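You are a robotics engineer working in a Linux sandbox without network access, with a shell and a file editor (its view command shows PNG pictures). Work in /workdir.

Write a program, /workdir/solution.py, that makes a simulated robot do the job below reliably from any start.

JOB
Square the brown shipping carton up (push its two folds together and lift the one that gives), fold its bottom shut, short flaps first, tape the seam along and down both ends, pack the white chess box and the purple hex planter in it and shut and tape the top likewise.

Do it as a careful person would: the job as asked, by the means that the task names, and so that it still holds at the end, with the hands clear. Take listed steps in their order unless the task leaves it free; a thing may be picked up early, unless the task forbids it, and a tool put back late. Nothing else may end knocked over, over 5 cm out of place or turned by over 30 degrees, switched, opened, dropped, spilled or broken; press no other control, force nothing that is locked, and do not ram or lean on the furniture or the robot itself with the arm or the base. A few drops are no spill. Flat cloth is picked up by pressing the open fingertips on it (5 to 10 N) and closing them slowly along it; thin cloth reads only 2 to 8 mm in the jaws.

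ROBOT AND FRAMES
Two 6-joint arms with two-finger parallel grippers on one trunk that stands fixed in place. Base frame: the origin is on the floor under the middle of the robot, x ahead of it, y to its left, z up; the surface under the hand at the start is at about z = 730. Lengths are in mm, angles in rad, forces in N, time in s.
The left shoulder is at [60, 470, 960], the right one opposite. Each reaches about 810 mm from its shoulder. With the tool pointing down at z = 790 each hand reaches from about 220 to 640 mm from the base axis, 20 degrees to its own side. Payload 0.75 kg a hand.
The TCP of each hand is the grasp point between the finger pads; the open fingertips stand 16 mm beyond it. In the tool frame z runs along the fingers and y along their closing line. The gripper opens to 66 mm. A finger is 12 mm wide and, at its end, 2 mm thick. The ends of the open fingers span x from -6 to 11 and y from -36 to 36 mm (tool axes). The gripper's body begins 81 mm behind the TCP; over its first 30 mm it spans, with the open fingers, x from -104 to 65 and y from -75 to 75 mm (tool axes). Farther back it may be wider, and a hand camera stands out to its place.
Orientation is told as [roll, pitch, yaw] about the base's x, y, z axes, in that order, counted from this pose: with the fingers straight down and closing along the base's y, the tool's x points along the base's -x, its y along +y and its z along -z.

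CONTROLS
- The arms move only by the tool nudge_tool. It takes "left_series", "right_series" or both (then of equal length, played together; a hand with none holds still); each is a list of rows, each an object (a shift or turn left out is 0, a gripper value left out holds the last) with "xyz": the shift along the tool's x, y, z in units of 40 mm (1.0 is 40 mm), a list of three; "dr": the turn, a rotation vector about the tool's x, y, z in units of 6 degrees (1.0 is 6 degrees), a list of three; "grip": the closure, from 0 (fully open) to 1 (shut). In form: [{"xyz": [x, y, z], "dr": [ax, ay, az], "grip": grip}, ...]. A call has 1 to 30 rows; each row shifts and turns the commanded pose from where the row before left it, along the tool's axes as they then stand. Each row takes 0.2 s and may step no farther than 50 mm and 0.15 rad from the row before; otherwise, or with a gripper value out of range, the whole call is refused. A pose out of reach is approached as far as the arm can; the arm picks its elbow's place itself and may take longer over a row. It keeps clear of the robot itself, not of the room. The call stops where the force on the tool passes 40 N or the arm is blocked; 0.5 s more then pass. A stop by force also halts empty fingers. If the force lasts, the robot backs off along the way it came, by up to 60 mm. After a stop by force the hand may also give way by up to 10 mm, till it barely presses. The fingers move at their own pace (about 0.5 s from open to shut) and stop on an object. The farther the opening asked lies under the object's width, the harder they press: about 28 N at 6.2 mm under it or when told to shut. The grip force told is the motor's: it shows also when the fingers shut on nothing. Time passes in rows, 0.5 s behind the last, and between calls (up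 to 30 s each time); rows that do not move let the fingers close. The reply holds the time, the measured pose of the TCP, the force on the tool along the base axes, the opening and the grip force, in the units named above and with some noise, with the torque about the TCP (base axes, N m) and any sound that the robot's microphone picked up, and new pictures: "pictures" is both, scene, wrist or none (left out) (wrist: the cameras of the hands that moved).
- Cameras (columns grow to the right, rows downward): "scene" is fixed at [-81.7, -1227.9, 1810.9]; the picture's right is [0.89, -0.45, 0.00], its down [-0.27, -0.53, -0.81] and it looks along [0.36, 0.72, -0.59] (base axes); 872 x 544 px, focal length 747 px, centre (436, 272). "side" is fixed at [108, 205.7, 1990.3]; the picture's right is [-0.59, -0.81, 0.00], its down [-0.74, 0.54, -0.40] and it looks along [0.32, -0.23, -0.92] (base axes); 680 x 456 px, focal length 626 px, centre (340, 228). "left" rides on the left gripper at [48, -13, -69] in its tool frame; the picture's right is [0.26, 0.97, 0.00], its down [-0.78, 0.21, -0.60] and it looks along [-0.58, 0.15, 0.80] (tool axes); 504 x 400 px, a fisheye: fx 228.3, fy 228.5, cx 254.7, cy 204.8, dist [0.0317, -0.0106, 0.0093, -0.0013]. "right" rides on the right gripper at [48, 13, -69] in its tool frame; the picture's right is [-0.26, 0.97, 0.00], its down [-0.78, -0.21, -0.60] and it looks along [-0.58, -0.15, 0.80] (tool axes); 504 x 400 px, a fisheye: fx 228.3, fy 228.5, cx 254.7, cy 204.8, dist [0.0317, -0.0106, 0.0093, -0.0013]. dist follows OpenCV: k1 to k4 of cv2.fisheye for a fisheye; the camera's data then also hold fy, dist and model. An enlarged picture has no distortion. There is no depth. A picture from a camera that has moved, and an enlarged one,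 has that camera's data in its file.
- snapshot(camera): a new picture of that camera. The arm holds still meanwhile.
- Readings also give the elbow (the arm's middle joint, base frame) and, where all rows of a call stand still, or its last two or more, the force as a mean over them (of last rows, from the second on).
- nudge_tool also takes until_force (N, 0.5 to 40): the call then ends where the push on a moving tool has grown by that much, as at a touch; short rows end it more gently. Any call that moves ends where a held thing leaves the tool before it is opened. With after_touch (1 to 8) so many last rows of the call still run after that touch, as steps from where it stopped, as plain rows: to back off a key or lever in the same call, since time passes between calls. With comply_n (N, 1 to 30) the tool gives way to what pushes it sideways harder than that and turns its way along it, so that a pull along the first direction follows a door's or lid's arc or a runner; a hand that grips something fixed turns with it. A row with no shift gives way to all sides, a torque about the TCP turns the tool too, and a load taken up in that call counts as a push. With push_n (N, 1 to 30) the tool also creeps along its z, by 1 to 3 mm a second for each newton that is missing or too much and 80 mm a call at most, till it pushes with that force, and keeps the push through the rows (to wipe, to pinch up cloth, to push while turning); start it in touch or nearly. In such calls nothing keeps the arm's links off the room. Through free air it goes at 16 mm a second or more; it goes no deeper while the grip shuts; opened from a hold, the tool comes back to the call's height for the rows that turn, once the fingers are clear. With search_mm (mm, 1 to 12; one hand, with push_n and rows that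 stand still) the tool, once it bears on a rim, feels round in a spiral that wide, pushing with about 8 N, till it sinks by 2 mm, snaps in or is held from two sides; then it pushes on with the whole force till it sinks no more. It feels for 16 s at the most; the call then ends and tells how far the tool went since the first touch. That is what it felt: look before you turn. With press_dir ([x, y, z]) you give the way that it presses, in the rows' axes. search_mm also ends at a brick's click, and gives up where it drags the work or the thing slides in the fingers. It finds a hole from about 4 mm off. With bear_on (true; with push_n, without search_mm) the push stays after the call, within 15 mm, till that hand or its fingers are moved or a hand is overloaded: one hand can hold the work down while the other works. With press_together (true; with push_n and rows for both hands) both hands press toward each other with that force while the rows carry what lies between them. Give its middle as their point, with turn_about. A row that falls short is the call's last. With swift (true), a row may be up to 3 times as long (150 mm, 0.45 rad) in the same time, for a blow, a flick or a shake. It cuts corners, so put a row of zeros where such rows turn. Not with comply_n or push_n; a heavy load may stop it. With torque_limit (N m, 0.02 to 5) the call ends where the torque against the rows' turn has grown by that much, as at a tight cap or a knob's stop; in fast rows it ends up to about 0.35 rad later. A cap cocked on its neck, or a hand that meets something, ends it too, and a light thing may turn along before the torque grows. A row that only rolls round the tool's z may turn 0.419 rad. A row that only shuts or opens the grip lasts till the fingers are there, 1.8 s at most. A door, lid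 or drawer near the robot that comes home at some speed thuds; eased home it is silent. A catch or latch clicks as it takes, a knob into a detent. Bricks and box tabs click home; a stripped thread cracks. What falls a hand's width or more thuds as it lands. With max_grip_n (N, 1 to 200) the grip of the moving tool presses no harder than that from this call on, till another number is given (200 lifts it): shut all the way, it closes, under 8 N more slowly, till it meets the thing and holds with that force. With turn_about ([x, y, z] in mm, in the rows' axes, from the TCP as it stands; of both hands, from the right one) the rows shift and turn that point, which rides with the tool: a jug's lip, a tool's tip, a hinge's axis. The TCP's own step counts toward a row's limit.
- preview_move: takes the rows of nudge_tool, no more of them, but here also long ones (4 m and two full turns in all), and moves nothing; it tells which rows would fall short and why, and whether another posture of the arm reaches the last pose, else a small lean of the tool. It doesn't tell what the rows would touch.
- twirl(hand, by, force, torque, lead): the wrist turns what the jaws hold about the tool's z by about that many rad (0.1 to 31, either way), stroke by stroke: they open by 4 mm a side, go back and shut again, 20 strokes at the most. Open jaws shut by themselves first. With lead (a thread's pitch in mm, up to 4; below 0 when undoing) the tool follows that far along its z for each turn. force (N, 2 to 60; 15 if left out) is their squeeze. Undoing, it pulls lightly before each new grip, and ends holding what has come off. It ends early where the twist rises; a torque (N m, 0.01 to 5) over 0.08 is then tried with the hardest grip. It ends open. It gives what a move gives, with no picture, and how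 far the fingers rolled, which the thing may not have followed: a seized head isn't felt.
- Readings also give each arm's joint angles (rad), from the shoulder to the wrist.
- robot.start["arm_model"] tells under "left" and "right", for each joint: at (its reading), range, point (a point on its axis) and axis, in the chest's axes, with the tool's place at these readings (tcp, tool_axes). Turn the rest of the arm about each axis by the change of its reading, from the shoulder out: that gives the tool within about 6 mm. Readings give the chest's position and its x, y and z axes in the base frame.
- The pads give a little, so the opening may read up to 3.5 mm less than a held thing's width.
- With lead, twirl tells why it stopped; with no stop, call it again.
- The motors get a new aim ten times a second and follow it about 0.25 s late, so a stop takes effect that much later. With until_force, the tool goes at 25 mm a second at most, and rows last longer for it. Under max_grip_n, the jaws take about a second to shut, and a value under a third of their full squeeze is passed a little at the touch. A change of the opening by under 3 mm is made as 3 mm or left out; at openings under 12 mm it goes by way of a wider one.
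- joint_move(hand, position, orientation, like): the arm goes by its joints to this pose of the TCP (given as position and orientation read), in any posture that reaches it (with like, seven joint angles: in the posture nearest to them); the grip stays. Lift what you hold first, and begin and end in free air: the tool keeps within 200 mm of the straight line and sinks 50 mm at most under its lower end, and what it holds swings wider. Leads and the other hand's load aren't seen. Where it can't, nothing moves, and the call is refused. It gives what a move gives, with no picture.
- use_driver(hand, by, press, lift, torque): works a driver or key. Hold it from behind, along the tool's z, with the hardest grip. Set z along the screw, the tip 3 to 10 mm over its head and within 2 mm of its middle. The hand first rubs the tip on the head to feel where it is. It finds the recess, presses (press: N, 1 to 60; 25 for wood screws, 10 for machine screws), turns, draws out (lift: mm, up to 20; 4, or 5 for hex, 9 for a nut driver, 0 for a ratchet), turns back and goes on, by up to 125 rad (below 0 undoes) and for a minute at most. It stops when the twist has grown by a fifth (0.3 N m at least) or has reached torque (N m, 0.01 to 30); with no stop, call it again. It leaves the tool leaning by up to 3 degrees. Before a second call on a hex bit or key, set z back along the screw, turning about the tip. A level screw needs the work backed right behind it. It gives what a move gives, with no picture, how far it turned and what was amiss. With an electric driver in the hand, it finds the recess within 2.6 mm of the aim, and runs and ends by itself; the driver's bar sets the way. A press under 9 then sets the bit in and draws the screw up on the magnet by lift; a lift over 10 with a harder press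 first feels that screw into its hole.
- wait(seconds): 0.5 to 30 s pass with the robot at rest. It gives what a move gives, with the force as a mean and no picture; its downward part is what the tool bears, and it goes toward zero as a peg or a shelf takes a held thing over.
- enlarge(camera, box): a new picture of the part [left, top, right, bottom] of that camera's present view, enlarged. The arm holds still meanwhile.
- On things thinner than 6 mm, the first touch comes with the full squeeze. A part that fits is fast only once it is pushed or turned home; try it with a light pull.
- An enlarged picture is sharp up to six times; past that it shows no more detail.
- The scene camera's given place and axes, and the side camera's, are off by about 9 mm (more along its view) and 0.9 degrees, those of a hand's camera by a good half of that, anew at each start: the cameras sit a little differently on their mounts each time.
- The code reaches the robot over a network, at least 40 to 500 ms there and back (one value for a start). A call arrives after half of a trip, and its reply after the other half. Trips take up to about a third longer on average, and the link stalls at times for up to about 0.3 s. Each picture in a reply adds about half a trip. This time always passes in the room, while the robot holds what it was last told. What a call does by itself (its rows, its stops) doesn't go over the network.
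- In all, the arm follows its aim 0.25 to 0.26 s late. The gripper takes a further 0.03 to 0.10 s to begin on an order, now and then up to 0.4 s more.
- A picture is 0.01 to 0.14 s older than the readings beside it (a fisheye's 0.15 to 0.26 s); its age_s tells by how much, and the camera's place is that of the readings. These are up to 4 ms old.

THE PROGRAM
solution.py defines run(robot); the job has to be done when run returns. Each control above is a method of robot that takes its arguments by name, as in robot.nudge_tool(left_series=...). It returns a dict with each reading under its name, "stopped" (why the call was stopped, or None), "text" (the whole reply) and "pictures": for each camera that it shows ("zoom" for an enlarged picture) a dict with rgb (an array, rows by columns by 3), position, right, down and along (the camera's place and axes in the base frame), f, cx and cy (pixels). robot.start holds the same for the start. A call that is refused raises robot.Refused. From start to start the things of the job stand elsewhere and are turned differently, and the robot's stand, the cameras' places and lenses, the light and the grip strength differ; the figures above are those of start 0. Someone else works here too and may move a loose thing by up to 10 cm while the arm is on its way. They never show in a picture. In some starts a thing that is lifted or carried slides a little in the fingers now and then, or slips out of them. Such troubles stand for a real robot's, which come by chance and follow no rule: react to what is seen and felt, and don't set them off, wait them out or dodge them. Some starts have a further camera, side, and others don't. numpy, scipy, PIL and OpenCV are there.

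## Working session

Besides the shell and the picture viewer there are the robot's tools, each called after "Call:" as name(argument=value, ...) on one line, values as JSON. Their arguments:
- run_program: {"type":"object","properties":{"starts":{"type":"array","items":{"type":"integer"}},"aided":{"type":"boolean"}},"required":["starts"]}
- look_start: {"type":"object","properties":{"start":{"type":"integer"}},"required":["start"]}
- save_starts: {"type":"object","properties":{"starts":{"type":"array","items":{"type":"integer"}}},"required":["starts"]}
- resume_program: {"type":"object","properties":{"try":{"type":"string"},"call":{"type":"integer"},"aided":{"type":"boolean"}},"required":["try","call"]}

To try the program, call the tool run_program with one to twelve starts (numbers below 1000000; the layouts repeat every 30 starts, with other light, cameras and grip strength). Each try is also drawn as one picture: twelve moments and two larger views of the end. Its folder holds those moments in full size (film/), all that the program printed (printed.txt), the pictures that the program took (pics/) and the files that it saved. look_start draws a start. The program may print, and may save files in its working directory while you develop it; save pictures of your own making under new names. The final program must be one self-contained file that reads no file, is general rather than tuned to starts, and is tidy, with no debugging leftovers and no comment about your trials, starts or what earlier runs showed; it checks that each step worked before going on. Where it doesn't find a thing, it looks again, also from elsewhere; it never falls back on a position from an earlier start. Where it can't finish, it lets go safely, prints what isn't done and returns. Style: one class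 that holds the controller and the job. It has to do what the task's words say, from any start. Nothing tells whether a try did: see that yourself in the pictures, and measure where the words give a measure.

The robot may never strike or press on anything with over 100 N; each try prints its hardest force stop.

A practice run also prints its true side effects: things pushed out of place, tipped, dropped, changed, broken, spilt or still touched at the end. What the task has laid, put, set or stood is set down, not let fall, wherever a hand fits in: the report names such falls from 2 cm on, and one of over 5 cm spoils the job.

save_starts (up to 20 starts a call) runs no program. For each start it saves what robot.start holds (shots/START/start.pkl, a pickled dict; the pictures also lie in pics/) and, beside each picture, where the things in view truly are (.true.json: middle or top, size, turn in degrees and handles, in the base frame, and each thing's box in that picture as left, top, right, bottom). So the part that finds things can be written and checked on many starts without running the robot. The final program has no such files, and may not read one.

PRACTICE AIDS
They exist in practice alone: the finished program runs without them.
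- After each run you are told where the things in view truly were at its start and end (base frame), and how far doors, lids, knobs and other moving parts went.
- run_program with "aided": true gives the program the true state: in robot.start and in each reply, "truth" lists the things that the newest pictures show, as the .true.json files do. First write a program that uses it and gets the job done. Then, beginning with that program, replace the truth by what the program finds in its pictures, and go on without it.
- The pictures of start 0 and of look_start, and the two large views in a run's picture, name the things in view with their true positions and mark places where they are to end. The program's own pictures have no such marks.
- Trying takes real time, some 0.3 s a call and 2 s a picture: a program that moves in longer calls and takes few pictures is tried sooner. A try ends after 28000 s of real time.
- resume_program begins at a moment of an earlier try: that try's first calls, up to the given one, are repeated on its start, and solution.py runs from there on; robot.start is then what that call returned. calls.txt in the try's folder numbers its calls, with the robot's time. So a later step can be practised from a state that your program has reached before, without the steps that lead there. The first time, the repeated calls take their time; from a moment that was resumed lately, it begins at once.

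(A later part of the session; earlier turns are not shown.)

```bash
cd /workdir; cat src/30_survey.py src/40_carry.py src/60_flaps.py
```

```text
    # ------------------------------------------------------------------ the survey

    # Joint angles from which the hands look at the table; they differ enough to tell each joint's error.
    SURVEY = {"left": ((0.96, 0.35, 1.45, -0.64, 1.35, -1.7), (0.86, 0.92, 0.8, -0.08, 0.64, -2.09),
                       (1.3, 0.97, 0.86, -1.24, 0.52, -2.5), (1.27, 0.4, 1.76, -1.21, 0.99, -0.37),
                       (1.27, 0.48, 1.44, 0.44, 0.75, 0.81), (0.75, 0.97, 0.7, 0.83, 1.63, 0.13),
                       (0.61, 0.78, 1.24, 1.18, 1.41, -0.17)),
              "right": ((0.72, 0.89, 0.81, -0.12, 1.36, 2.46), (1.21, 0.01, 2.11, -0.23, 1.37, 0.42),
                        (0.98, 0.11, 2.55, -2.64, 0.78, -1.41), (1.06, 0.84, 1.16, -1.08, 1.62, -1.55),
                        (0.08, 0, 2.31, -0.38, 0.43, -1.54), (-0.02, 0, 2.03, -0.74, 0.66, -2.12),
                        (-0.13, 0.54, 1.63, 0.82, 1.87, -0.18))}
    ERROR_SPREAD = vec(0.02, 0.02, 0.02, 0.05, 0.05, 0.035, 7, 7, 7, 0.01, 0.01, 0.01)
    FLAT_MIDDLE = TABLE + 6.3

    def park(self, hand):
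        self.travel(hand, Way(self.SHOULDER[hand] + vec(270, 0, 90), DOWN, 0))

    def survey(self):
        views = []
        self.park("right")
        for hand in HANDS:
            for q in self.SURVEY[hand]:
                if self.clearance(hand, q + self.errors[hand][:6]) > 0:
                    self.travel(hand, Way(*self.forward(hand, q + self.errors[hand][:6]), 0))
                    views.append(self.look(hand))
            self.park(hand)
        return views

    def flat(self, x, y, yaw):
        return Carton(vec(x, y, self.FLAT_MIDDLE), turn(Z, yaw), 2.0, np.zeros((2, 4)))

    def face_slots(self, views, place):
        """Turns a flat's place by half a turn where its dark slots lie on the other side of its middle."""
        flat = self.flat(*place)
        slots = vec([[(side * 35 + x, y, 5) for x in range(-6, 7) for y in (-105, -90, -75, -60, 60, 75, 90, 105)]
                     for side in (-1, 1)])
        depth = np.zeros(2)
        for view in views:
            colours, seen = self.colours([view], flat.p + slots @ flat.R.T)
            light, seen = colours.mean(-1).reshape(2, 13, 8), seen.reshape(2, 13, 8).all(1)
            depth += ((light.max(1) - light.min(1)) * seen).sum(1)
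        return place + vec(0, 0, 180 * (depth[1] > depth[0]))

    def calibrate(self, views):
        """Finds the errors of the joints' readings and of the cameras' mounts, and where the flat lies."""
        own = []
        for hand in HANDS:
            taken = [view for view in views if view.hand == hand]
            mean = SimpleNamespace(**vars(taken[0]))
            mean.colour = np.log(np.mean([np.exp(view.colour) for view in taken], 0))
            self.mask(mean, hand_hides=False)
            own.append(mean)
            self.errors[hand][6:] = self.fit(
                [mean], lambda x: [(self.mount(hand, x), self.fingers(mean.width, self.FINGER))], np.zeros(6),
                self.ERROR_SPREAD[6:], (32, 24, 16, 10, 6, 4)).x
            for view in taken:
                self.mask(view)
            self.learn_tone(hand, taken)

        def stage(x):
            errors, panels = {"left": x[:12], "right": x[12:24]}, self.panels(self.flat(*x[24:]))
            return ([(self.camera(view.hand, view.q, errors[view.hand]), panels) for view in views]
                    + [(self.mount(view.hand, errors[view.hand][6:]), self.fingers(view.width, self.FINGER))
                       for view in own])

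        places = self.spot("carton", views)
        if not places:
            raise Unfinished("the flat carton isn't to be seen")
        place = places[0]
        for reaches, slack in (((48, 40, 32, 24, 16, 10, 6), vec([1] * 6 + [0.1] * 6)), ((8, 6, 4, 3, 3), 1)):
            spread = np.concatenate([self.ERROR_SPREAD * slack, self.ERROR_SPREAD * slack, (40, 40, 15)])
            found = self.fit(views + own, stage, np.concatenate([*self.errors.values(), place]), spread, reaches)
            self.errors = {"left": found.x[:12], "right": found.x[12:24]}
            place = self.face_slots(views, found.x[24:])
        for hand in HANDS:
            self.goal[hand] = Way(*self.pose(hand))
        return self.flat(*place), found

    def take_stock(self):
        """Looks the table over, calibrates the arms and finds the things."""
        self.anchor()
        self.things = {"back of the table": [Part(block(300, 540, height), vec(x, -215, TABLE + height / 2), np.eye(3), None)
                                             for x, height in ((785, 90), (840, 280))],
                       "unseen things": [Part(block(900, 1800, 60), vec(450, 0, TABLE + 30), np.eye(3), None)]}
        for _ in range(3):
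            views = self.survey()
            flat, found = self.calibrate(views)
            if found.share > 0.8 and found.shares.min() > 0.55:
                break
        else:
            raise Unfinished("the pictures of the flat carton don't agree")
        self.note_carton(flat)
        for name in self.SHAPES:
            if not self.locate(name, views):
                self.find(name, HANDS[name == "tape gun"])
        del self.things["unseen things"]

    # ------------------------------------------------------------------ taking and carrying

    # The opening at which the fingers hold each thing, and how hard they may press it.
    HOLDS = {"chess box": (51, 18), "planter": (47, 12), "tape gun": (22, 16)}

    @staticmethod
    def holding(place, grip):
        """The hand's pose for a thing in this place; grip is that pose in the thing's axes."""
        return Way(place.p + place.R @ grip.p, place.R @ grip.R)

    def take(self, name, hand, grips, ahead, width=None):
        """Grasps a thing by the best (cost, grip); ahead gives the (cost, poses) that may follow for a place and a grip."""
        for _ in range(6):
            place = self.places[name]
            plans = []
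            for cost, grip in grips:
                way = self.holding(place, grip)
                plans += [(cost + more, [Way(way.p - way.R[:, 2] * 55, way.R, 0), way, *later])
                          for more, later in ahead(place, grip)]
            above, way, *later = self.choose(hand, plans, (name, "table"))
            grip = Way((way.p - place.p) @ place.R, place.R.T @ way.R)
            self.travel(hand, above)
            if not self.locate(name, [self.look(hand)], place.p):
                self.find(name, hand)
                continue
            now = self.holding(self.places[name], grip)
            if norm(now.p - way.p) > 15 or norm(twist(now.R.T @ way.R)) > 0.15:
                continue
            self.move(**{hand: Way(now.p - now.R[:, 2] * 36, now.R)})
            self.settle(hand)
            if self.move(**{hand: now}, step=12):
                self.grip(hand, 1, self.HOLDS[name][1])
                if abs(self.width(hand) - (width or self.HOLDS[name][0])) < 8:
                    self.bear(name, hand, grip)
                    self.grasps[name], moved = grip, now.p - way.p
                    return grip, [Way(pose.p + moved, pose.R) for pose in later]
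            self.let_go(hand)
            self.find(name, hand)
        raise Unfinished(f"the {name} can't be grasped")

    def bear(self, name, hand, grip):
        """Notes that a thing now rides with a hand."""
        self.things.pop(name, None)
        self.carried[hand] = name
        balls = []
        for part in (part for part in self.SHAPES[name] if part.tint is not None):
            half = part.body.half
            radius, count = np.sort(half)[1] + 3, int(np.ceil(half.max() / np.sort(half)[1]))
            along = part.R[:, half.argmax()] * max(half.max() - radius * 0.7, 0)
            balls += [(*((part.p + along * share - grip.p) @ grip.R), radius)
                      for share in (np.linspace(-1, 1, count) if count > 1 else [0])]
        self.held[hand] = vec(balls)

    def see_held(self, name, hand, view, grip, spread, turns=((0, 0),)):
        """How a thing lies in a hand, where it swivels, twists and slides; None if the picture doesn't show it."""
        camera = self.mount(hand, self.errors[hand][6:])

        def made(x):
            return Way(grip.p + x[:3], spin(np.radians(x[3:])) @ grip.R)

        def stage(x):
            p, R = made(x)[:2]
            return [(camera, self.placed(name, -p @ R, R.T))]

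        found = max((self.fit([view], stage, vec(0, 0, 0, 0, *turned), vec(spread), (32, 24, 16, 10, 6, 4, 3))
                     for turned in turns), key=lambda found: found.count)
        self.last = found
        return made(found.x) if found.share > 0.45 else None

    def emptied(self, hand):
        self.carried[hand], self.held[hand], self.load[hand], self.point[hand] = None, np.zeros((0, 4)), None, self.FINGERTIP

    def check_hands(self):
        """Raises Slipped where the fingers have shut on the thing that they were carrying."""
        for hand, name in self.carried.items():
            if name and self.width(hand) < self.HOLDS[name][0] - 12:
                self.note(name, self.pose(hand)[0] * LEVEL + Z * TABLE, turn(Z, heading(self.places[name].R[:, 0])))
                self.fallen.add(name)
                self.emptied(hand)
                log("SLIP", name, self.pose(hand)[0], self.reading["clock"])
                raise Slipped(f"the {name} has slipped out of the {hand} hand")

    def let_go(self, hand, back=55):
        self.emptied(hand)
        self.grip(hand, 0)
        self.move(**{hand: self.shifted(hand, -self.goal[hand].R[:, 2] * back)}, step=20)

    def clear_table(self):
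        """Moves the two things that are to be packed to either side of the room that the hands need."""
        names = sorted(("chess box", "planter"), key=lambda name: self.places[name].p[0])
        spots = dict(zip(names, (vec(290, 195, TABLE), vec(510, 195, TABLE))))
        if norm(self.places[names[1]].p - spots[names[0]]) < norm(self.places[names[0]].p - spots[names[1]]):
            names.reverse()
        for name, other in (names, names[::-1]):
            for _ in range(6):
                place = self.places[name]
                if norm(place.p - spots[name]) < 25 and (name == "planter" or abs(place.R[0, 0]) < 0.3):
                    break
                try:
                    self.shift(name, "left", spots[name], self.places[other].p)
                except Unfinished:
                    self.park("left")
                    self.shift(name, "right", spots[name], self.places[other].p)
                    self.park("right")
            else:
                raise Unfinished(f"the {name} can't be moved aside")

    def shift(self, name, hand, spot, obstacle):
        """Carries a thing to a spot close above the table; where that is out of reach, a little toward the middle."""
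        yaws, offsets = ((0, 180), (0, -30, 30)) if name == "chess box" else (range(0, 360, 60), (0,))
        grips = [(abs(tilt) + 3 * abs(lean) + abs(offset) / 2,
                  Way(vec(offset, 0, 29 + abs(lean) / 3), turn(Z, yaw) @ turn(Y, tilt) @ turn(X, lean) @ DOWN))
                 for yaw in yaws for offset in offsets for tilt in range(-48, 49, 12) for lean in range(-20, 21, 10)]

        def ahead(place, grip):
            across = wrap(90 - heading(place.R[:, 0]), 180)
            turns = (across, across - 180 * np.sign(across)) if name == "chess box" else (0, -40, 40)
            nearer = place.p + 70 * unit(vec(400, 130, TABLE) - place.p)
            for cost, end, by in [(abs(by) / 10, spot, by) for by in turns] + [(300, nearer, 0)]:
                line = place.p + (end - place.p) * np.linspace(0, 1, 7)[:, None]
                lift = Z * (48 if np.linalg.norm(line[1:] - obstacle, axis=1).min() < 95 else 16)
                places = [*(Way(p + lift, turn(Z, by * k / 6) @ place.R) for k, p in enumerate(line)),
                          Way(end + Z, turn(Z, by) @ place.R)]
                yield cost, [self.holding(later, grip) for later in places]

        grip, ways = self.take(name, hand, grips, ahead)
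        with suppress(Slipped):
            if self.move(**{hand: ways[:-1]}, step=25):
                self.move(**{hand: ways[-1]}, step=10)
        p, R = self.pose(hand)
        self.note(name, (p - R @ grip.R.T @ grip.p) * LEVEL + Z * TABLE, turn(Z, heading(R @ grip.R[0])))
        self.let_go(hand)
        if not self.locate(name, [self.look(hand)], self.places[name].p):
            self.find(name, hand)

    # ------------------------------------------------------------------ the flaps

    def upper_end(self):
        return int(self.carton.R[2, 1] > 0)

    def rim(self):
        """The middle of the standing carton's rim, and the ways along its seam (to the left) and across it."""
        along = self.carton.R[:, 0] * np.sign(self.carton.R[:, 0] @ toward(125))
        return self.carton.p + Z * 50.5, along, np.cross(along, Z)

    def folded(self, walls, angle):
        """The carton with the upper flaps on these walls at an angle."""
        flaps = self.carton.flaps.copy()
        flaps[self.upper_end(), walls] = angle
        return self.carton._replace(flaps=flaps)

    def see_standing(self, hand="right", walls=()):
        """Updates the standing carton's place and squareness, and measures how far the flaps on these walls are folded."""
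        near = unit((self.SHOULDER[hand] - self.carton.p) * LEVEL)
        views = self.see_carton(hand, [Z + 0.7 * turn(Z, bearing) @ near for bearing in (-40, 50)], 290, angle=2)
        for wall in walls:
            guesses = [self.folded(wall, angle) for angle in (5, 25, 45, 65, 88)]
            doubt = 0.01 + 8 * (guesses[0].flaps != guesses[1].flaps)
            found = [self.fit_carton(views, guess, flaps=doubt, reaches=(10, 6, 4, 3)) for guess in guesses]
            log("   flap", wall, [(round(f.carton.flaps[self.upper_end(), wall]), int(f.score)) for f in found])
            self.note_carton(max(found, key=lambda found: found.score).carton)
        return self.carton.flaps[self.upper_end()]

    def fold(self, wall, path):
        """Runs a finger's back over a flap's edge and follows it inward.

        The path gives that finger's tip: how far inward of and above the crease, its tilt, the grip's closure,
        and the force with which it presses down so that the carton doesn't slide.
        """
        middle, out, _, half = self.hinges(self.carton)[wall]
        crease = middle + Z * half - out * self.PLY / 2

        def way(inward, height, tilt, grip, press, side, skew):
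            ahead = turn(Z, skew) @ out
            along, across = ahead * sin(tilt) - Z * cos(tilt), -ahead * cos(tilt) - Z * sin(tilt)
            return self.at_tip(crease - out * inward + Z * height - across * 33 * (1 - grip), frame(along, side * across),
                               grip, -Z * press)

        lean = self.FLAP * sin(min(self.carton.flaps[self.upper_end(), wall], 70))
        path = list(dropwhile(lambda step: step[0] < lean - 46, path))
        path.insert(0, (path[0][0] - 3, path[0][1] + 9, path[0][2], 0, 0))
        skews = (0,) if wall < 2 else range(-45, 46, 15)
        ways = self.choose("right", [(abs(skew) / 3, [way(*step, side, skew) for step in path])
                                     for side in (1, -1) for skew in skews])
        self.travel("right", ways[0]._replace(p=ways[0].p + Z * 25))
        self.move(right=ways[0], step=15)
        self.settle("right")
        self.move(right=ways[1:], step=10)
        self.probe(f"folded {wall}")

    def fold_short_flap(self, wall):
        """Folds a short flap in and pinches it against its wall, so that it springs back no farther than level."""
        self.fold(wall, [(-39, 60, 45, 0, 9), (-28, 55, 45, 0, 8), (-8, 47, 45, 0, 4),
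                         (16, 38, 45, 0, 3), (36, 22, 38, 0, 2), (45, 5, 22, 0, 2), (40, -10, 8, 0, 2), (32, -22, 0, 0, 2),
                         (20, -22, 0, 0.45, 0), (8, -22, 0, 0.75, 0), (5, -22, 0, 1, 0)])
        self.grip("right", 0.5)
        self.move(right=self.shifted("right", Z * 125))
        self.note_carton(self.folded(wall, 88))

    def fold_long_flap(self, wall):
        self.fold(wall, [(-39, 60, 46, 0, 15), (-28, 55, 46, 0, 14), (-8, 47, 46, 0, 8),
                         (14, 38, 45, 0, 6), (30, 24, 35, 0, 6), (43, 11, 25, 0, 6), (48, 2, 18, 0, 7)])
        inward = -self.hinges(self.carton)[wall][1]
        self.move(right=[self.shifted("right", by) for by in (Z * 28 - inward * 4, Z * 75 - inward * 18)], step=20)
        self.note_carton(self.folded(wall, 43))

    def fold_flaps(self):
        """Folds the short flaps level, then the long ones as far as they stay."""
        _, along, across = self.rim()
        outward = [hinge[1] for hinge in self.hinges(self.carton)]
        order = sorted((0, 1), key=lambda wall: -outward[wall] @ along) + sorted((2, 3), key=lambda wall: outward[wall] @ across)
        for wall in order:
            fold, enough = (self.fold_short_flap, 72) if wall < 2 else (self.fold_long_flap, 34)
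            for _ in range(5):
                if self.carton.flaps[self.upper_end(), wall] > enough:
                    break
                self.place_carton(3)
                fold(wall)
                self.see_standing("right", [wall])
            else:
                raise Unfinished("a flap doesn't stay folded")
```

```bash
cd /workdir; cat src/70_tape.py
```

```text
    # ------------------------------------------------------------------ the tape

    END = LENGTH / 2 + PLY
    # The stretches of the tape: the roller's station for each piece that sticks, its last, the gun's pitch, and its force.
    STRETCHES = ((-END - vec(48, 33, 16), -END - 15, -55, 2.6), (17.5 * np.arange(12) - 103, 95, 10, 6.5),
                 (END + vec(10, 30, 47), END + 52, 62, 2.6))
    # For each pass over a stretch: how far ahead of its stations and how far beside the seam the roller aims.
    PASSES = ((0, 0), (-5, 0), (0, 8), (0, -8))

    OPEN = vec(490, -570, TABLE)
    NOSE, STOP = vec(112, -26.4, 0), 55  # the gun swivels in the fingers till its handle meets the hand, at this tilt

    def rearing(self, place, grip, angles):
        """The hand's poses while it holds the gun's handle up by these angles and the nose stays where it lies."""
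        way, nose = self.holding(place, grip), place.p + place.R @ self.NOSE
        return [Way(nose + turn(place.R[:, 1], angle) @ (way.p - nose), way.R) for angle in angles]

    def gun_grips(self):
        return [(3 * abs(skew) + 1.5 * (40 - tilt), Way(vec(-78, -26.4, 27), turn(Z, skew) @ turn(Y, -tilt) @ DOWN @ turn(Z, 180)))
                for skew in range(-12, 13, 2) for tilt in range(8, 41, 4)]

    def lifting(self, place, grip):
        """The hand's poses from the gun lying in a place to its nose hanging clear of the table."""
        ways = self.rearing(place, grip, np.linspace(0, self.STOP + 4 - np.degrees(np.arcsin(grip.R[0, 2])), 4))
        return ways + [Way(ways[-1].p + Z * 60, ways[-1].R)]

    def take_gun(self):
        """Lifts the gun in a light grip, so that its handle swivels up against the hand, and then holds it fast."""
        for _ in range(4):
            self.find("tape gun", "right")
            grip, (*rising, above) = self.take("tape gun", "right", self.gun_grips(),
                                               lambda place, grip: [(0, self.lifting(place, grip))])
            self.gun_home = self.gun_home or self.places["tape gun"]
            self.in_hand(grip)
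            self.move(right=rising, step=8)
            self.grip("right", 1)
            self.move(right=above, step=15)
            self.see_gun()
            if self.gun_sits():
                return
            self.put_gun()
        raise Unfinished("the tape gun doesn't sit in the hand")

    def gun_sits(self):
        return self.gun.p[2] < 35 and 38 < self.swivel < self.STOP + 4

    def put_gun(self):
        """Lays the gun down, nose first, where it was found."""
        plans = [(cost, self.lifting(self.gun_home, grip)[::-1]) for cost, grip in self.gun_grips()]
        above, *sinking, down = self.choose("right", plans, ("tape gun", "table"))
        self.travel("right", above, 25)
        self.move(right=[*sinking, Way(down.p - Z * 3, down.R)], step=8)
        self.note("tape gun", *self.gun_home[:2])
        self.let_go("right")

    def right_gun(self):
        """Lets an overturned gun hang from its handle's end, and lays it down on its plate near its place."""
        end = vec(-168, -26.4, 28)
        grips = [(abs(tilt) + 3 * abs(skew) + side / 6, Way(end, turn(Z, skew) @ turn(Y, tilt) @ turn(Z, side)))
                 for side in (0, 180) for skew in range(-12, 13, 4) for tilt in range(-30, 41, 10)]

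        def hoisting(place, grip):
            way = self.holding(place, grip)
            inward = (self.SHOULDER["right"] + X * 380 - way.p) * LEVEL
            for share in (0.3, 0.6, 0.9):
                yield 20 * share, [Way(way.p + Z * 170, way.R), Way(way.p + Z * 330 + inward * share, way.R)]

        grip, ways = self.take("tape gun", "right", grips, hoisting)
        self.move(right=ways, step=15)
        self.probe("hanging")
        spot, side, plans = vec(540, self.gun_home.p[1] - 20, TABLE), turn(Z, 180 * (grip.R[1, 1] < 0)), []
        for yaw, tilt in product(range(-40, 11, 10), range(30, 81, 10)):
            arc = [way.p for way in self.rearing(Way(spot, turn(Z, yaw)), Way(end, DOWN), range(75, -1, -15))]
            plans.append((abs(tilt - 50) + abs(yaw + 10),
                          [Way(p, turn(Z, yaw) @ turn(Y, -lean) @ DOWN @ side)
                           for p, lean in zip([arc[0] + Z * 65] * 2 + arc, (tilt - 30, *np.linspace(tilt, 15, 7)))]))
        first, *ways = self.choose("right", plans)
        self.move(right=first, by_joints=True, step=20)
        self.probe("over")
        self.move(right=ways, step=12)
        self.probe("laid")
        self.note("tape gun", spot, turn(Z, heading(ways[-1].R[:, 2])))
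        self.let_go("right")

    def fetch_gun(self, on_edge):
        """Carries the fallen gun into the open; one that stands on its edge is tipped toward its plate there."""
        R = self.places["tape gun"].R
        nose = unit(R[:, 0] * LEVEL)
        point, line, width = (Z * 27 + R[2] * 38, R[:, 2], 52) if on_edge else (vec(-92, -26.4, 28), R[:, 1], None)
        grips = [(abs(tilt - 20) + 3 * abs(skew), Way(point, R.T @ turn(Z, skew) @ frame(nose * sin(tilt) - Z * cos(tilt), side * line)))
                 for side in (1, -1) for tilt in range(0, 41, 10) for skew in (0, -5, 5)]

        def carrying(place, grip):
            for by in (0, -30, 30):
                tipped = turn(Z, by) @ turn(np.cross(R[:, 2], Z), 45) if on_edge else turn(Z, by)
                end = self.lying("tape gun", self.OPEN + turn(Z, by) @ nose * 35, tipped @ place.R)
                yield abs(by), [self.holding(Way(at.p + Z * lift, at.R), grip) for at, lift in ((place, 150), (end, 150), (end, 0))]

        grip, (lifted, above, down) = self.take("tape gun", "right", grips, carrying, width)
        self.grip("right", 1)
        self.move(right=lifted, step=12)
        self.probe("hanging")
        self.travel("right", above, 25)
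        self.move(right=down, step=10)
        self.probe("laid")
        self.note("tape gun", *self.lying("tape gun", self.OPEN, down.R @ grip.R.T)[:2])
        self.let_go("right")

    def restore_gun(self):
        """Sees that the gun lies in its place, and brings it back there if it has slipped out of the hand."""
        for _ in range(10):
            self.find("tape gun", "right")
            place = self.places["tape gun"]
            if norm(place.p - self.gun_home.p) < 30 and norm(twist(place.R.T @ self.gun_home.R)) < 0.3:
                return self.fallen.discard("tape gun")
            on_edge = abs(place.R[2, 2]) < 0.5
            with suppress(Slipped):
                if on_edge or self.corners("tape gun", *place[:2])[:, 0].min() < 270 or norm((place.p - self.carton.p)[:2]) < 330:
                    self.fetch_gun(on_edge)
                elif place.R[2, 2] < 0:
                    self.right_gun()
                else:
                    self.take_gun()
                    self.put_gun()
        raise Unfinished("the tape gun can't be laid back")

    def in_hand(self, grip, free=True):
        """Notes how the gun lies in the right hand; while it hangs free, the hand's tilt is to follow its swivel."""
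        self.gun = grip
        self.bear("tape gun", "right", grip)
        self.point["right"], self.load["right"] = (self.ROLLER - grip.p) @ grip.R, ((Z * 29 - grip.p) @ grip.R, 1)
        if free:
            self.swivel = np.degrees(np.arctan2(grip.R[0, 2], -grip.R[2, 2]))

    def see_gun(self, free=True):
        turns = ((0, 0), (-12, 0), (12, 0), (0, 7), (0, -7))[:5 if free else 1]
        self.in_hand(self.see_held("tape gun", "right", self.look("right"), self.gun, (6, 1.5, 4, 4, 10, 5), turns)
                     or self.gun, free)

    def track_carton(self):
        """Follows the carton, which gives a little, by the camera or the fingertips of the hand that holds it."""
        if self.pinned is not None:
            self.note_carton(self.carton._replace(p=self.pinned + self.tip("left") * LEVEL))
            return
        found = self.fit_carton([self.look("left")], self.carton, reaches=(40, 32, 24, 16, 10, 6, 4))
        self.note_carton(found.carton if found.share > 0.66 and found.count > 25 else self.carton)

    def on_seam(self, s):
        """The point of the seam that lies s from its middle, and the way outward; past the ends, s runs down the walls."""
        middle, along, _ = self.rim()
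        down = max(abs(s) - self.END, 0)
        return middle + along * np.clip(s, -self.END, self.END) + Z * (self.PLY - down), along * np.sign(s) if down else Z

    def station(self, s, pitch, force=0, gap=0, aside=0):
        """The right hand's pose with the roller on the seam; pitch is how far the gun's nose points back along it."""
        (point, out), (_, along, across) = self.on_seam(s), self.rim()
        nose, back = -Z * cos(pitch) - along * sin(pitch), Z * sin(pitch) - along * cos(pitch)
        R = frame(across * cos(self.swivel) + nose * sin(self.swivel), -back)
        return Way(point + across * aside + out * (self.ROLLER_RADIUS + gap) - R @ self.point["right"], R, None, -out * force)

    def hover(self, *stations):
        """Takes the roller through stations (s, pitch, gap) that lie off the card."""
        self.trim["right"] = np.zeros(3)
        self.move(right=[self.station(s, pitch, 0, gap) for s, pitch, gap in stations], step=12)

    def touch_down(self, s, pitch, force, aside):
        """Presses the roller on a station; gives the force that is felt just before the touch."""
        self.see_gun()
        self.track_carton()
        self.move(right=self.station(s, pitch, 0, 20, aside), step=12)
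        self.settle("right")
        self.move(right=self.station(s, pitch, 0, 12, aside), step=5)
        self.settle("right", axes=self.rim()[2][None])
        self.sounds, idle = [], self.felt("right")
        self.move(right=self.station(s, pitch, 0, -4, aside), step=5)
        self.trim["right"] += self.rim()[2] * force * (abs(s) < self.END)
        self.roller("touch")
        self.roll(s, pitch, force, aside, idle)
        if norm(np.cross(self.lag("right"), self.on_seam(s)[1])) > 4:
            self.roll(s, pitch, force, aside, idle)
        self.sounds = ["rip"][:self.rips()]
        return idle

    def roll(self, s, pitch, force, aside, idle):
        """Rolls on to a station, and corrects track and force from there on; tells whether the roller is on the card."""
        way = self.station(s, pitch, force, -4, aside)
        if not self.move(right=way, step=5):
            return False
        self.see_gun(free=False)
        inward, lag = unit(way.push), self.lag("right")
        amend = lag - inward * (lag @ inward)
        if abs(s) > self.END:
            slopes = self.leverage("right", self.true_angles("right"), self.point["right"]) @ inward
            amend += inward * 700 * (self.STIFFNESS @ slopes ** 2) * (force - (self.felt("right") - idle) @ inward)
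        self.trim["right"] = np.clip(self.trim["right"] + 0.6 * amend, -25, 25)
        self.roller(f"{s:.0f}")
        return lag @ inward > -10 and norm(lag) < 20

    def rips(self):
        """How often tape has been heard coming off the roll: once for each short stretch that sticks."""
        return sum(sound.count("rip") for sound in self.sounds)

    def hold_flaps(self, force):
        """Presses both long flaps level, with one finger on each; the fingers close as the flaps' edges near each other."""
        middle, along, across = self.rim()
        path = ((78, 0, 0), (52, 0, 0), (40, 0.03, 0.3), (32, 0.27, 0.5), (22, 0.44, 0.7), (11, 0.54, 0.85), (3, 0.56, 1))
        above, near, *pressing = self.choose("left", [
            (0, [self.at_tip(middle + along * 50 + Z * height, R, closure, -Z * force * share) for height, closure, share in path])
            for R in (frame(-along * sin(37) - Z * cos(37), side * across) for side in (1, -1)) if R[2, 0] < 0])
        self.travel("left", above)
        self.move(left=near, step=15)
        self.settle("left", 1.5)
        self.move(left=pressing, step=6)
        self.probe("held")
        self.pinned = None
        self.note_carton(self.folded([2, 3], 88))

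    def hold_side(self):
        """Presses on the carton beside the seam, out of the gun's way."""
        middle, along, across = self.rim()
        spot, ahead = middle + along * 65 + across * 54 + Z * self.PLY, -0.46 * along - 0.89 * across
        above, near, touching, pressing = self.choose("left", [
            (0, [self.at_tip(spot + Z * height, frame(ahead * sin(58) - Z * cos(58), side * np.cross(Z, ahead)), 1, -Z * force)
                 for height, force in ((60, 0), (18, 0), (-1, 0), (-1, 12))]) for side in (1, -1)])
        self.move(left=[self.shifted("left", by) for by in (Z * 10, Z * 50 + along * 50)], step=15)
        self.travel("left", above)
        self.move(left=near, step=15)
        self.settle("left")
        self.move(left=touching, step=8)
        self.pinned = self.carton.p - self.tip("left") * LEVEL + ahead * 5
        self.move(left=pressing, step=8)
        self.track_carton()

    def cut(self, s):
        """Tips the gun's blade into the tape till that snaps."""
        for pitch in (50, 42, 36, 30, 24):
            if not any("snap" in sound for sound in self.sounds):
                self.move(right=self.station(s, pitch, 2.5), step=8)
        self.hover((s, 35, 25))

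    def lay(self, stations, limit, pitch, force):
        """Rolls over a stretch, pressing harder and creeping on where no tape is heard; the left hand makes way in time."""
        for ahead, aside in self.PASSES:
            self.hover((stations[0] + ahead, pitch, 22))
            idle = self.touch_down(stations[0] + ahead, pitch, force, aside)
            for count, s in enumerate(stations + ahead, 1):
                if self.pinned is None and s > -5:
                    self.hold_side()
                for harder, creep in ((1, 0), (1, 3), (1.2, 5), (1.4, 7), (1.6, 8)):
                    rolling = self.roll(min(s + creep, limit), pitch, force * harder, aside, idle)
                    if self.rips() >= count or not rolling:
                        break
                if not rolling or self.rips() < count - 1:
                    break
            if self.rips() >= len(stations):
                return self.cut(s) if s > self.END else self.hover((s, pitch, 22))
            self.hover((s, pitch, 22))

    def run_tape(self):
        """Tapes up one end, along the seam and down the other end."""
        first, seam, last = self.STRETCHES
        _, along, across = self.rim()
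        near = [(pitch, self.station(-125, pitch, 0, gap)) for pitch, gap in ((-45, 70), (-45, 50), (-30, 60), (-20, 60))]
        self.travel("right", self.choose("right", [
            (pitch - lean, [Way(way.p + Z * 10 - across * 3.4 * lean, turn(along, lean) @ way.R)])
            for pitch, way in near for lean in (35, 25, 15, 0)])[0], 25)
        self.see_gun()
        if not self.gun_sits():
            return
        self.hover((-125, -45, 45))
        self.lay(*first)
        self.hover((-109, -45, 22), (-108, -25, 22))
        self.lay(*seam)
        if self.pinned is not None:
            self.hover((90, 10, 22), (108, 40, 22), (109, 55, 22))
            self.lay(*last)
            self.hover((109, 35, 40), (100, 25, 70))

    def tape(self):
        """Takes the gun, does as much of the taping as can be done, and lays the gun back."""
        self.take_gun()
        self.mark("gun")
        try:
            self.run_tape()
        except Unfinished:
            log("TAPE", traceback.format_exc()[-90:])
            with suppress(Unfinished):
                self.move(right=self.shifted("right", -self.goal["right"].R[:, 2] * 40), step=12)
        self.put_gun()

    def is_taped(self):
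        """Whether the hands' cameras see the tape's colour, against the card beside it, all along the seam and its ends."""
        middle, along, across = self.rim()
        views = []
        for hand, end in zip(HANDS, (along, -along)):
            views += [self.peek(hand, middle + end * 70 - Z * 15, Z + end * lean, 240) for lean in (0.3, 1.2)]
            self.park(hand)
        self.note_carton(self.fit_carton(views, self.carton, reaches=(36, 24, 16, 10, 6, 4, 3)).carton)
        shown = []
        for s in (*(-self.END - vec(45, 29, 13)), *(17.5 * np.arange(12) - 96.25), *(self.END + vec(13, 29, 45))):
            point, out = self.on_seam(s)
            points, best = point + across * vec(-8, 0, 8, -48, 48)[:, None], -1.0
            for view in views:
                pixels, weights = self.sighting(view, points)
                if weights.all() and unit(self.camera(view.hand, view.q)[0] - point) @ out > 0.3:
                    orange = self.pick(view.colour, pixels) @ vec(1, 0, -1)
                    best = max(best, orange[:3].mean() - orange[3:].max())
            shown.append(best)
        log("   tape", np.round(shown, 1))
        return min(shown) > 0.15

    def seal(self):
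        """Shuts and tapes the end of the carton that is up."""
        for force in (19, 22, 22, 22, 24, 24):
            self.fold_flaps()
            self.mark("folded")
            self.park("right")
            self.see_standing("left")
            self.hold_flaps(force)
            self.see_standing("right")
            with suppress(Slipped):
                self.tape()
            self.move(left=[self.shifted("left", Z * z) for z in (10, 80)], step=20)
            taped = self.is_taped()
            if taped:
                self.note_carton(self.folded([0, 1, 2, 3], 90))
            else:
                self.see_standing("right", [2, 3, 2])
            self.restore_gun()
            if taped:
                return
            self.see_standing()
            self.place_carton(2)
        raise Unfinished("the tape doesn't hold the flaps shut")
```

```bash
cd /workdir; cat src/50_flat.py src/80_flip.py src/85_pack.py src/90_job.py src/99_tail.py
```

```text
    # ------------------------------------------------------------------ from flat to standing

    FLAT_PLACE, FLAT_HEADING = vec(412, -165, 0), -90.0

    def see_flat(self):
        views = []
        for side in (vec(-0.2, -0.3, 1), vec(-0.5, 0.2, 1), vec(0.2, -0.6, 1)):
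            views.append(self.peek("right", self.carton.p, side, 320))
            found = self.fit_carton(views, self.carton)
            for place in self.spot("carton", views)[:int(found.share < 0.8)]:
                place[2] -= 180 * round((place[2] - heading(self.carton.R[:, 0])) / 180)
                found = self.fit_carton(views, self.flat(*place))
            if found.share > 0.8 and found.count > 50:
                return self.note_carton(found.carton)
        raise Unfinished("the flat carton isn't to be seen")

    def pressing(self, hand, points):
        """The poses in which shut fingers, leaning no more than they must, pass through these points."""
        out = unit((np.mean(points, 0) - self.SHOULDER[hand]) * LEVEL)
        frames = [(tilt, frame(out * sin(tilt) - Z * cos(tilt), np.cross(Z, out))) for tilt in (12, 20, 28, 36, 44)]
        return self.choose(hand, [(tilt, [self.at_tip(p, R, 1) for p in points]) for tilt, R in frames])

    def slide_flat(self, spots, to, by):
        """Presses on the flat at spots (by hand, from its middle), and so moves it and turns it."""
        middle = self.carton.p * LEVEL + Z * (TABLE + 12)
        ways = {h: self.pressing(h, [middle + (to - middle) * LEVEL * share + turn(Z, by * share) @ spot
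                                     for share in np.linspace(0, 1, 5)]) for h, spot in spots.items()}
        for h, (first, *_) in ways.items():
            self.travel(h, first._replace(p=first.p + Z * 35))
        if self.move(**{h: w[0]._replace(push=-Z * 9) for h, w in ways.items()}, step=12):
            self.move(**{h: [way._replace(push=-Z * 9) for way in w] for h, w in ways.items()}, step=16)
        self.move(**{h: [self.shifted(h, Z * z) for z in (0, 2, 5, 10, 45)] for h in ways})
        self.note_carton(self.flat(*to[:2], heading(self.carton.R[:, 0]) + by))

    def arrange_flat(self):
        """Lays the flat between the hands, its bottom flaps toward the robot."""
        for _ in range(14):
            by, off = wrap(self.FLAT_HEADING - heading(self.carton.R[:, 0])), (self.carton.p - self.FLAT_PLACE) * LEVEL
            if abs(by) < 5 and abs(off[0]) < 15 and abs(off[1]) < 30:
                return
            if abs(by) < 5 or norm(off - Y * 40) > 70:
                self.slide_flat({"right": np.zeros(3)}, self.FLAT_PLACE + Y * 40 * (abs(by) >= 5), 0)
            else:
                stroke = by / np.ceil(abs(by) / 55)
                line = toward(90 - stroke / 2)
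                self.slide_flat({"left": line * 100, "right": line * -80}, self.FLAT_PLACE + Y * 40 * (stroke != by), stroke)
                self.travel("left", Way(vec(400, 150, 920), DOWN))
            self.see_flat()
        raise Unfinished("the flat carton can't be laid straight")

    def see_carton(self, hand, sides, distance=300, angles=(), **freedom):
        """Looks at the carton from these sides, and from more till the pictures agree with one shape and place."""
        views = [self.peek(hand, self.carton.p + Z * 30, side, distance) for side in sides]
        guesses = [self.carton._replace(angle=angle) for angle in angles or [self.carton.angle]]
        best = self.fit_carton(views, guesses[0], **freedom, reaches=(36, 24, 16, 10, 6, 4, 3))
        for side in (Z, turn(Z, 60) @ sides[0], turn(Z, -60) @ sides[0], None):
            if best.share > 0.7:
                self.note_carton(best.carton)
                return views
            if side is not None:
                views.append(self.peek(hand, self.carton.p, side, distance + 60))
                points = self.grid(self.carton.p[2] - TABLE)
                card = self.likeness(views, points, self.MARKS["carton"][0]) > 0
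                card &= np.linalg.norm(points - self.carton.p, axis=-1) < 300
                middle = points[card].mean(0) if card.any() else self.carton.p
                best = max((self.fit_carton(views, guess, **freedom, reaches=(40, 32, 24, 16, 10, 6))
                            for guess in [best.carton, *guesses, *(guess._replace(p=middle) for guess in guesses)]),
                           key=lambda found: found.share)
                best = self.fit_carton(views, best.carton, **freedom)
        raise Unfinished("the carton isn't as expected")

    def bar_left_fold(self):
        """Plants the left fingertips on the table beside the left fold."""
        u = self.carton.R[:, 0]
        fold = (self.carton.p - u * (self.LENGTH + self.WIDTH * cos(self.carton.angle)) / 2) * LEVEL + Z * TABLE
        above, near, planted = self.choose("left", [
            (0, [self.at_tip(fold - u * gap + Z * z, frame(u * sin(40) - Z * cos(40), side * u), 1)
                 for gap, z in ((30, 35), (10, 9), (10, 1))]) for side in (1, -1)])
        self.travel("left", above)
        self.move(left=near, step=12)
        self.move(left=planted._replace(push=-Z * 7), step=4)

    def fork(self, crease, angle, tilt, push, out=0, up=0, inner=False):
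        """The open right hand with a fingertip at the right fold, when the walls stand at an angle."""
        u = self.carton.R[:, 0]
        R = turn(u, min(tilt - 4, 0) * -1.2) @ frame(-u * sin(tilt) - Z * cos(tilt), -u)
        fold = crease + (u * cos(angle) + Z * sin(angle)) * self.WIDTH
        return Way(fold + u * out + Z * up - R @ vec(2.5, 33 if inner else -33, 16), R, 0, push)

    # For each try at opening the flat: how high above the table the right finger meets the fold, and its push.
    OPENINGS = ((8.5, 8), (7.3, 9), (9.6, 9), (8.5, 11), (6.3, 10), (10.6, 10), (7.5, 12), (9.5, 12))

    def lift_right_fold(self):
        """Pushes the two folds together and lifts the right one till the walls part; gives the crease below it."""
        u, start, planted = self.carton.R[:, 0], self.carton.angle, self.goal["left"]
        up, lifted = -4 if start < 10 else -8, np.clip(start + 15, 32, 87)

        def crease():
            middle = self.carton.p * LEVEL + Z * (TABLE + self.PLY)
            return middle + u * ((self.tip("left") - middle) @ u + self.LENGTH + 3)

        def edge():
            p, R = self.pose("right")
            return p + R @ vec(2.5, -33, 16)

        def bracing(force):
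            return planted._replace(push=planted.push + u * force * 0.6)

        self.travel("right", self.fork(crease(), start, 22, None, 32, 30))
        for height, force in self.OPENINGS if start < 10 else ((None, 2),):
            for _ in range(3):
                self.move(left=planted, right=self.fork(crease(), start, 22, None, 28, up), step=10)
                self.settle("right", 0.8)
                self.move(left=[planted, bracing(force)], step=6,
                          right=[self.fork(crease(), start, 22, push, out, up) for push, out in ((None, 4), (-u * force, -6))])
                miss = edge()[2] - TABLE - height if height else 0
                self.probe(f"pushed {up:.1f} z{edge()[2]-TABLE:.1f}")
                if abs(miss) < 1.2:
                    break
                up = np.clip(up - 0.7 * miss, -8, 2)
            before = norm(edge() - self.tip("left"))
            self.move(right=[self.fork(crease(), start + (lifted - start) * share, 22, -u * force * (1 - share ** 2 / 2), 0, up)
                             for share in (0.25, 0.5, 0.75, 1)], left=bracing(force / 2), step=5)
            shortened = before - norm(edge() - self.tip("left"))
            self.probe(f"lifted {shortened:.1f}")
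            if start >= 10 or 6 < shortened < 22:
                self.move(left=planted)
                return crease(), lifted
            if shortened < 14:
                self.move(right=[self.fork(crease(), angle, 22, None, out) for angle, out in ((16, 7), (4, 4), (3, 28))], step=12)
            else:
                self.move(right=self.fork(crease(), start, 22, None, 28, 30))
        raise Unfinished("the flat carton doesn't open")

    def overfold(self, crease, start):
        """Leads the right fold round till the walls stand square, and presses them on to their stop to set the creases."""
        u = self.carton.R[:, 0]
        self.move(right=[self.fork(crease, angle, min(22, 43 - angle * 0.35), -u * 1.5, 0, -4)
                         for angle in np.linspace(start, 89, 6)[1:]], step=8)
        self.move(right=self.fork(crease, 89, 6, -Z * 13, -65, self.PLY, inner=True), step=4)
        self.probe("pressed")
        self.move(left=[self.shifted("left", by) for by in (Z * 12, Z * 50 - u * 60, Z * 130 - u * 170)], step=25)
        self.probe("left off")
        self.move(right=[self.fork(crease, angle, tilt, -Z * press, -65, self.PLY, inner=True) for angle, tilt, press in (
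            (98, 4, 12), (107, 2, 10), (116, -4, 8), (125, -9, 6), (135, -9, 6), (135, -9, 9))], step=10)
        self.probe("over")
        self.call("wait", seconds=4)
        self.move(right=[self.fork(crease, angle, -9, None, -65, self.PLY + up, inner=True)
                         for angle, up in ((134, 0), (122, 2), (110, 6), (100, 14), (95, 50))], step=12)
        self.probe("released")
        self.note_carton(self.rested(self.carton._replace(p=crease - u * self.LENGTH / 2, angle=86.0)))

    def square(self):
        for _ in range(6):
            self.bar_left_fold()
            astray = self.tip("left")[1] - self.FLAT_PLACE[1] - 190
            if astray > 45:
                self.move(left=[self.shifted("left", Z * 8), self.shifted("left", Z * 8 - Y * astray),
                                self.shifted("left", Z * 130)], step=15)
                self.note_carton(self.carton._replace(p=self.carton.p - Y * (astray - 10)))
            else:
                self.overfold(*self.lift_right_fold())
            self.see_carton("right", [vec(-1, -0.2, 0.8), vec(-0.2, -0.6, 1)], angles=(self.carton.angle, 60, 30), angle=15)
            if self.carton.angle > 85:
                return
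        raise Unfinished("the carton doesn't stay square")

    WORK_PLACE, WORK_HEADING = vec(343, -133, 0), -43.0

    def stand_up(self):
        """Pinches the upper wall through the near opening, and stands the tube on its far flaps."""
        tube = self.carton
        u, v, _ = tube.R.T
        edge = self.hinges(tube)[3][0] - v * 120.5

        def hook(inward, height, tilt):
            along, up = v * cos(tilt) - Z * sin(tilt), v * sin(tilt) + Z * cos(tilt)
            return Way(edge + v * inward + Z * height - along * 16 + up * 33, frame(along, -up), 0)

        def raised(share, height):
            M = turn(Z, wrap(self.WORK_HEADING - heading(u)) * max(0, 2 * share - 1)) @ turn(-u, 90 * min(1, 2 * share))
            return self.rested(tube._replace(p=tube.p + (self.WORK_PLACE - tube.p) * share, R=M @ tube.R), height)

        grip = Way((edge + v * 72 - tube.p) @ tube.R, tube.R.T @ frame(v, -Z))
        self.travel("right", hook(-20, 60, 46))
        self.move(right=hook(-20, -22, 40), step=20)
        self.settle("right")
        self.move(right=[hook(10, -25, 34), hook(45, -26, 24), hook(80, -25, 14)], step=15)
        self.grip("right", 1)
        self.probe("pinched")
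        self.move(right=[self.holding(raised(share, 26), grip) for share in np.linspace(0.1, 1, 19)], step=25)
        self.probe("raised")
        self.move(right=self.holding(raised(1, -1), grip), step=8)
        self.grip("right", 0.6)
        self.move(right=self.shifted("right", Z * 120))
        self.note_carton(raised(1, 0))
        self.see_standing()

    # ------------------------------------------------------------------ turning the carton over

    PACK_PLACE = vec(380, 0, 0)
    DIAGONAL = np.degrees(np.arctan2(WIDTH + 2 * PLY, LENGTH + 2 * PLY))

    def clasp(self, middle, azimuth, roll, force=0, back=0, tilt=23):
        """The open hands astride two opposite corners, rolled about the level diagonal between these (90 to -90)."""
        up = -np.cross(toward(azimuth), Z) * cos(roll) + Z * sin(roll)
        reach = np.hypot(self.LENGTH, self.WIDTH) / 2 + 5.5 - 33 * sin(2 * self.DIAGONAL) + back
        tilt, ways = tilt * sin(roll), {}
        for hand, ahead in zip(HANDS, (-toward(azimuth), toward(azimuth))):
            across = np.cross(ahead, up)
            R = frame(ahead * cos(tilt) - up * sin(tilt), across)
            edge = vec(2.5 + 8.5 * np.clip(tilt / 9, -1, 1), 0, 16)
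            ways[hand] = Way(middle - ahead * reach + across * 33 * cos(2 * self.DIAGONAL) - R @ edge, R, 0, ahead * force)
        return ways

    def move_both(self, poses, step):
        return self.move(**{hand: [pose[hand] for pose in poses] for hand in HANDS}, step=step)

    def flip(self, force=11):
        """Clasps the carton between both hands, lifts it, turns it bottom down and sets it down."""
        self.see_standing()
        self.park("right")
        rim, along, _ = self.rim()
        middle, azimuth = rim - Z * 58, heading(along) - self.DIAGONAL
        for hand in HANDS:
            self.travel(hand, self.clasp(middle + Z * 25, azimuth, 90, back=70, tilt=28)[hand])
        self.move(**self.clasp(middle, azimuth, 90, back=14), step=20)
        for hand in HANDS:
            self.settle(hand)
        self.probe("near")
        self.move(**self.clasp(middle, azimuth, 90), step=6)
        self.probe("touch")
        self.move(**self.clasp(middle, azimuth, 90, force), step=6)
        self.probe("squeezed")
        lifted, end = middle + Z * 25, self.PACK_PLACE + Z * (middle[2] + 25)
        self.move_both([self.clasp(lifted + (end - lifted) * share, azimuth + (90 - azimuth) * share, 90, force)
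                        for share in np.linspace(0, 1, 5)], 15)
        self.probe("carried")
        for rolls in np.split(np.arange(82.5, -91, -7.5), 4):
            self.move_both([self.clasp(self.PACK_PLACE + Z * (TABLE + 25 + max(115 * sin(roll), -68 * sin(roll)) + 122 * cos(roll)),
                                       90, roll, force) for roll in rolls], 25)
            self.probe(f"rolled {rolls[-1]}")
        low = self.PACK_PLACE + Z * (TABLE + 70)
        self.move(**self.clasp(low - Z * 3, 90, -90, force), step=6)
        self.probe("down")
        self.move_both([self.clasp(low, 90, -90, back=back) for back in (0, 45)], 8)
        self.move(**self.clasp(low + Z * 60, 90, -90, back=90, tilt=30))
        self.probe("clear")
        M = turn(Y, 180) @ turn(Z, 90 - azimuth)
        self.note_carton(self.rested(self.carton._replace(p=self.PACK_PLACE, R=M @ self.carton.R)))
        self.park("right")
        self.see_standing("left")

    # ------------------------------------------------------------------ packing

    def packing_grips(self, name):
        """Grips at a thing's top that leave room for the hand, which has to lean to get between the flaps."""
        yaws, offset, height, tilt = (((0, 180), -38, 43, 5) if name == "chess box" else (range(0, 360, 60), 4, 42, 22))
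        return [Way(turn(Z, yaw) @ vec(offset, 0, height), turn(Z, yaw) @ turn(Y, tilt) @ turn(Z, 180) @ DOWN) for yaw in yaws]

    def far_side(self):
        """The way from the carton's middle to the long wall that lies away from the left arm."""
        across = self.rim()[2]
        return across * np.sign(across @ (self.carton.p - self.SHOULDER["left"]))

    def dip(self, from_wall, height, along=0):
        """The left hand's pose over the carton's floor, with its camera side low, this far from the far wall."""
        far = self.far_side()
        return Way(self.carton.p * LEVEL + far * (self.WIDTH / 2 - from_wall) + self.rim()[1] * along + Z * (TABLE + height),
                   frame(far * sin(22) - Z * cos(22), np.cross(Z, far)))

    def see_packed(self, name, guess):
        """Notes where a thing lies in the carton; tells whether the pictures show it there."""
        views = []
        for side in (Z, Z + 0.25 * self.rim()[1], Z - 0.25 * self.rim()[1]):
            views.append(self.peek("left", self.carton.p, side, 230))
            self.note_carton(self.fit_carton(views, self.carton).carton)
            cameras = [self.camera(view.hand, view.q) for view in views]

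            def stage(x):
                parts = [part._replace(tint=self.PALE) if part.tint is self.WHITE else part
                         for part in self.placed(name, guess.p + x[:3], turn(Z, x[3]) @ guess.R)]
                return [(camera, parts + hiding(self.things["carton"])) for camera in cameras]

            found = self.fit(views, stage, np.zeros(4), vec(10, 10, 3, 8), (16, 12, 8, 5, 3))
            log("packed", found.share, found.count, found.x)
            if found.share > 0.5 and found.count > 10:
                self.places[name] = Way(guess.p + found.x[:3], turn(Z, found.x[3]) @ guess.R)
                return True
        return False

    def pack(self, name, floor):
        """Sets a thing down in the middle of the carton, where the short flaps will pass it."""
        self.find(name, "left")
        camera_side = heading(-self.far_side())
        grips = [(abs(wrap(heading(self.places[name].R @ grip.R[:, 0]) - camera_side)), grip) for grip in self.packing_grips(name)]
        grip, lifted = self.take(name, "left", grips,
                                 lambda place, grip: [(0, [self.holding(Way(place.p + Z * 50, place.R), grip)])])
        self.move(left=lifted, step=15)
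        self.item(name, "lifted")
        self.travel("left", self.dip(60, 275), 25)
        view = self.look("left")
        self.note_carton(self.fit_carton([view], self.carton).carton)
        seen = self.see_held(name, "left", view, grip, (4, 1.5, 3, 3, 8, 4))
        log("held", self.last.share, self.last.count, self.last.x)
        grip = seen or grip
        R = self.dip(0, 0).R @ grip.R.T
        corners = self.corners(name, -R @ grip.p, R)
        reach, along = corners @ self.far_side(), -corners.mean(0) @ self.rim()[1]
        from_wall, height = max(reach.max() + 2, 38), max(floor - TABLE - corners[:, 2].min() - 1, 74)
        self.move(left=self.dip(from_wall + 6, 262, along), step=15)
        self.settle("left", 1.5)
        self.item(name, "above")
        self.move(left=[self.dip(from_wall + 6, 185, along), self.dip(from_wall, 148, along)], step=12)
        self.settle("left", 1.5)
        self.item(name, "in")
        self.move(left=self.dip(from_wall, height + 12, along), step=10)
        self.settle("left", 2.5, Z[None])
        self.item(name, "low")
        self.move(left=self.dip(from_wall, height, along), step=4)
        self.item(name, "down")
        p, hand = self.pose("left")
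        self.emptied("left")
        self.grip("left", 0)
        self.item(name, "open")
        self.move(left=self.shifted("left", Z * 130), step=20)
        guess = Way((p - hand @ grip.R.T @ grip.p) * LEVEL + Z * floor, turn(Z, heading(hand @ grip.R[0])))
        self.item(name, "left")
        if not self.see_packed(name, guess):
            raise Unfinished(f"the {name} isn't where it was put")

    def pack_things(self):
        """Lays the chess box across the carton's floor and stands the planter on it."""
        for name, floor in (("chess box", TABLE + 4), ("planter", TABLE + 42)):
            for _ in range(4):
                with suppress(Slipped):
                    self.pack(name, floor)
                    break
            else:
                raise Unfinished(f"the {name} keeps slipping")
            self.mark(name)
        self.park("left")
        self.see_standing()

    def place_carton(self, slack=1):
        """Drags the carton by a flap that stands up to where the gun reaches all of its seam."""
        for _ in range(6):
            by, off = wrap(self.WORK_HEADING - heading(self.carton.R[:, 0]), 180), (self.WORK_PLACE - self.carton.p) * LEVEL
            end = self.upper_end()
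            flaps = [(flap, angle) for flap, angle in zip(self.panels(self.carton)[1 + end::3], self.carton.flaps[end]) if angle < 55]
            if not flaps or abs(by) < 4 * slack and norm(off) < 14 * slack:
                return
            plans, slack = [], 1
            for (flap, angle), side, tilt, turned in product(flaps, (1, -1), (-15, 0, 15), {by, wrap(by + 180) if abs(by) > 60 else by}):
                _, reach, face = flap.R.T
                spot, R = flap.p + reach * (0.8 * angle - 12) - self.carton.p, turn(face, tilt) @ frame(-reach, side * face)
                drag = [Way(self.carton.p + off * share + turn(Z, turned * share) @ spot + Z * 3, turn(Z, turned * share) @ R)
                        for share in np.linspace(0, 1, 7)]
                plans.append((abs(tilt) + abs(turned) / 10 - flap.body.half[0] / 2.5 + 2 * angle,
                              [Way(drag[0].p + reach * 90, R, 0.3 + angle / 150), Way(drag[0].p - Z * 3, R), *drag]))
            above, pinch, *drag = self.choose("right", plans)
            self.travel("right", above)
            self.settle("right")
            self.move(right=pinch, step=15)
            self.grip("right", 1)
            self.probe("pinched")
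            self.move(right=drag, step=10)
            self.probe("dragged")
            self.move(right=self.shifted("right", -Z * 3))
            self.grip("right", above.grip)
            turned = drag[-1].R @ pinch.R.T
            self.move(right=self.shifted("right", turned @ (above.p - pinch.p)))
            self.note_carton(self.carton._replace(p=self.carton.p + off, R=turned @ self.carton.R))
            self.see_standing("right", [wall for wall in (2, 3) if self.carton.flaps[end, wall] > 12])
        raise Unfinished("the carton can't be brought to its place")

    # ------------------------------------------------------------------ the job

    def lay_out(self):
        self.clear_table()
        self.travel("left", Way(vec(400, 150, 920), DOWN))
        self.see_flat()
        self.arrange_flat()

    def withdraw(self):
        """Sets down what the hands still hold, and takes them away from the work."""
        for hand in ("right", "left"):
            with suppress(Unfinished, Slipped, self.robot.Refused):
                name = self.carried[hand]
                if name:
                    place = self.gun_home if name == "tape gun" else self.places[name]
                    way = self.holding(place, self.grasps[name])
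                    self.travel(hand, Way(way.p + Z * 110, way.R), 25)
                    self.move(**{hand: way}, step=8)
                self.let_go(hand)
            with suppress(Unfinished, Slipped, self.robot.Refused):
                self.park(hand)

    def run(self):
        steps = (("finding the things", self.take_stock), ("laying the flat out", self.lay_out),
                 ("squaring the carton", self.square), ("standing it up", self.stand_up),
                 ("shutting and taping its bottom", self.seal), ("turning it over", self.flip),
                 ("packing it", self.pack_things), ("turning it to the gun", self.place_carton),
                 ("shutting and taping its top", self.seal))
        for index, (name, step) in enumerate(steps):
            if index < self.first: continue
            try:
                step()
            except (Unfinished, Slipped, self.robot.Refused) as trouble:
                log(traceback.format_exc()[-500:], getattr(self, "lastfit", ""))
                print(f"Not done: {', '.join(name for name, _ in steps[index:])} ({trouble}).")
                return self.withdraw()
            self.mark(f"step{index}")
        for hand in HANDS:
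            self.park(hand)
        print("The carton is packed, shut and taped.")

def run(robot):
    CartonPacker(robot).run()
```

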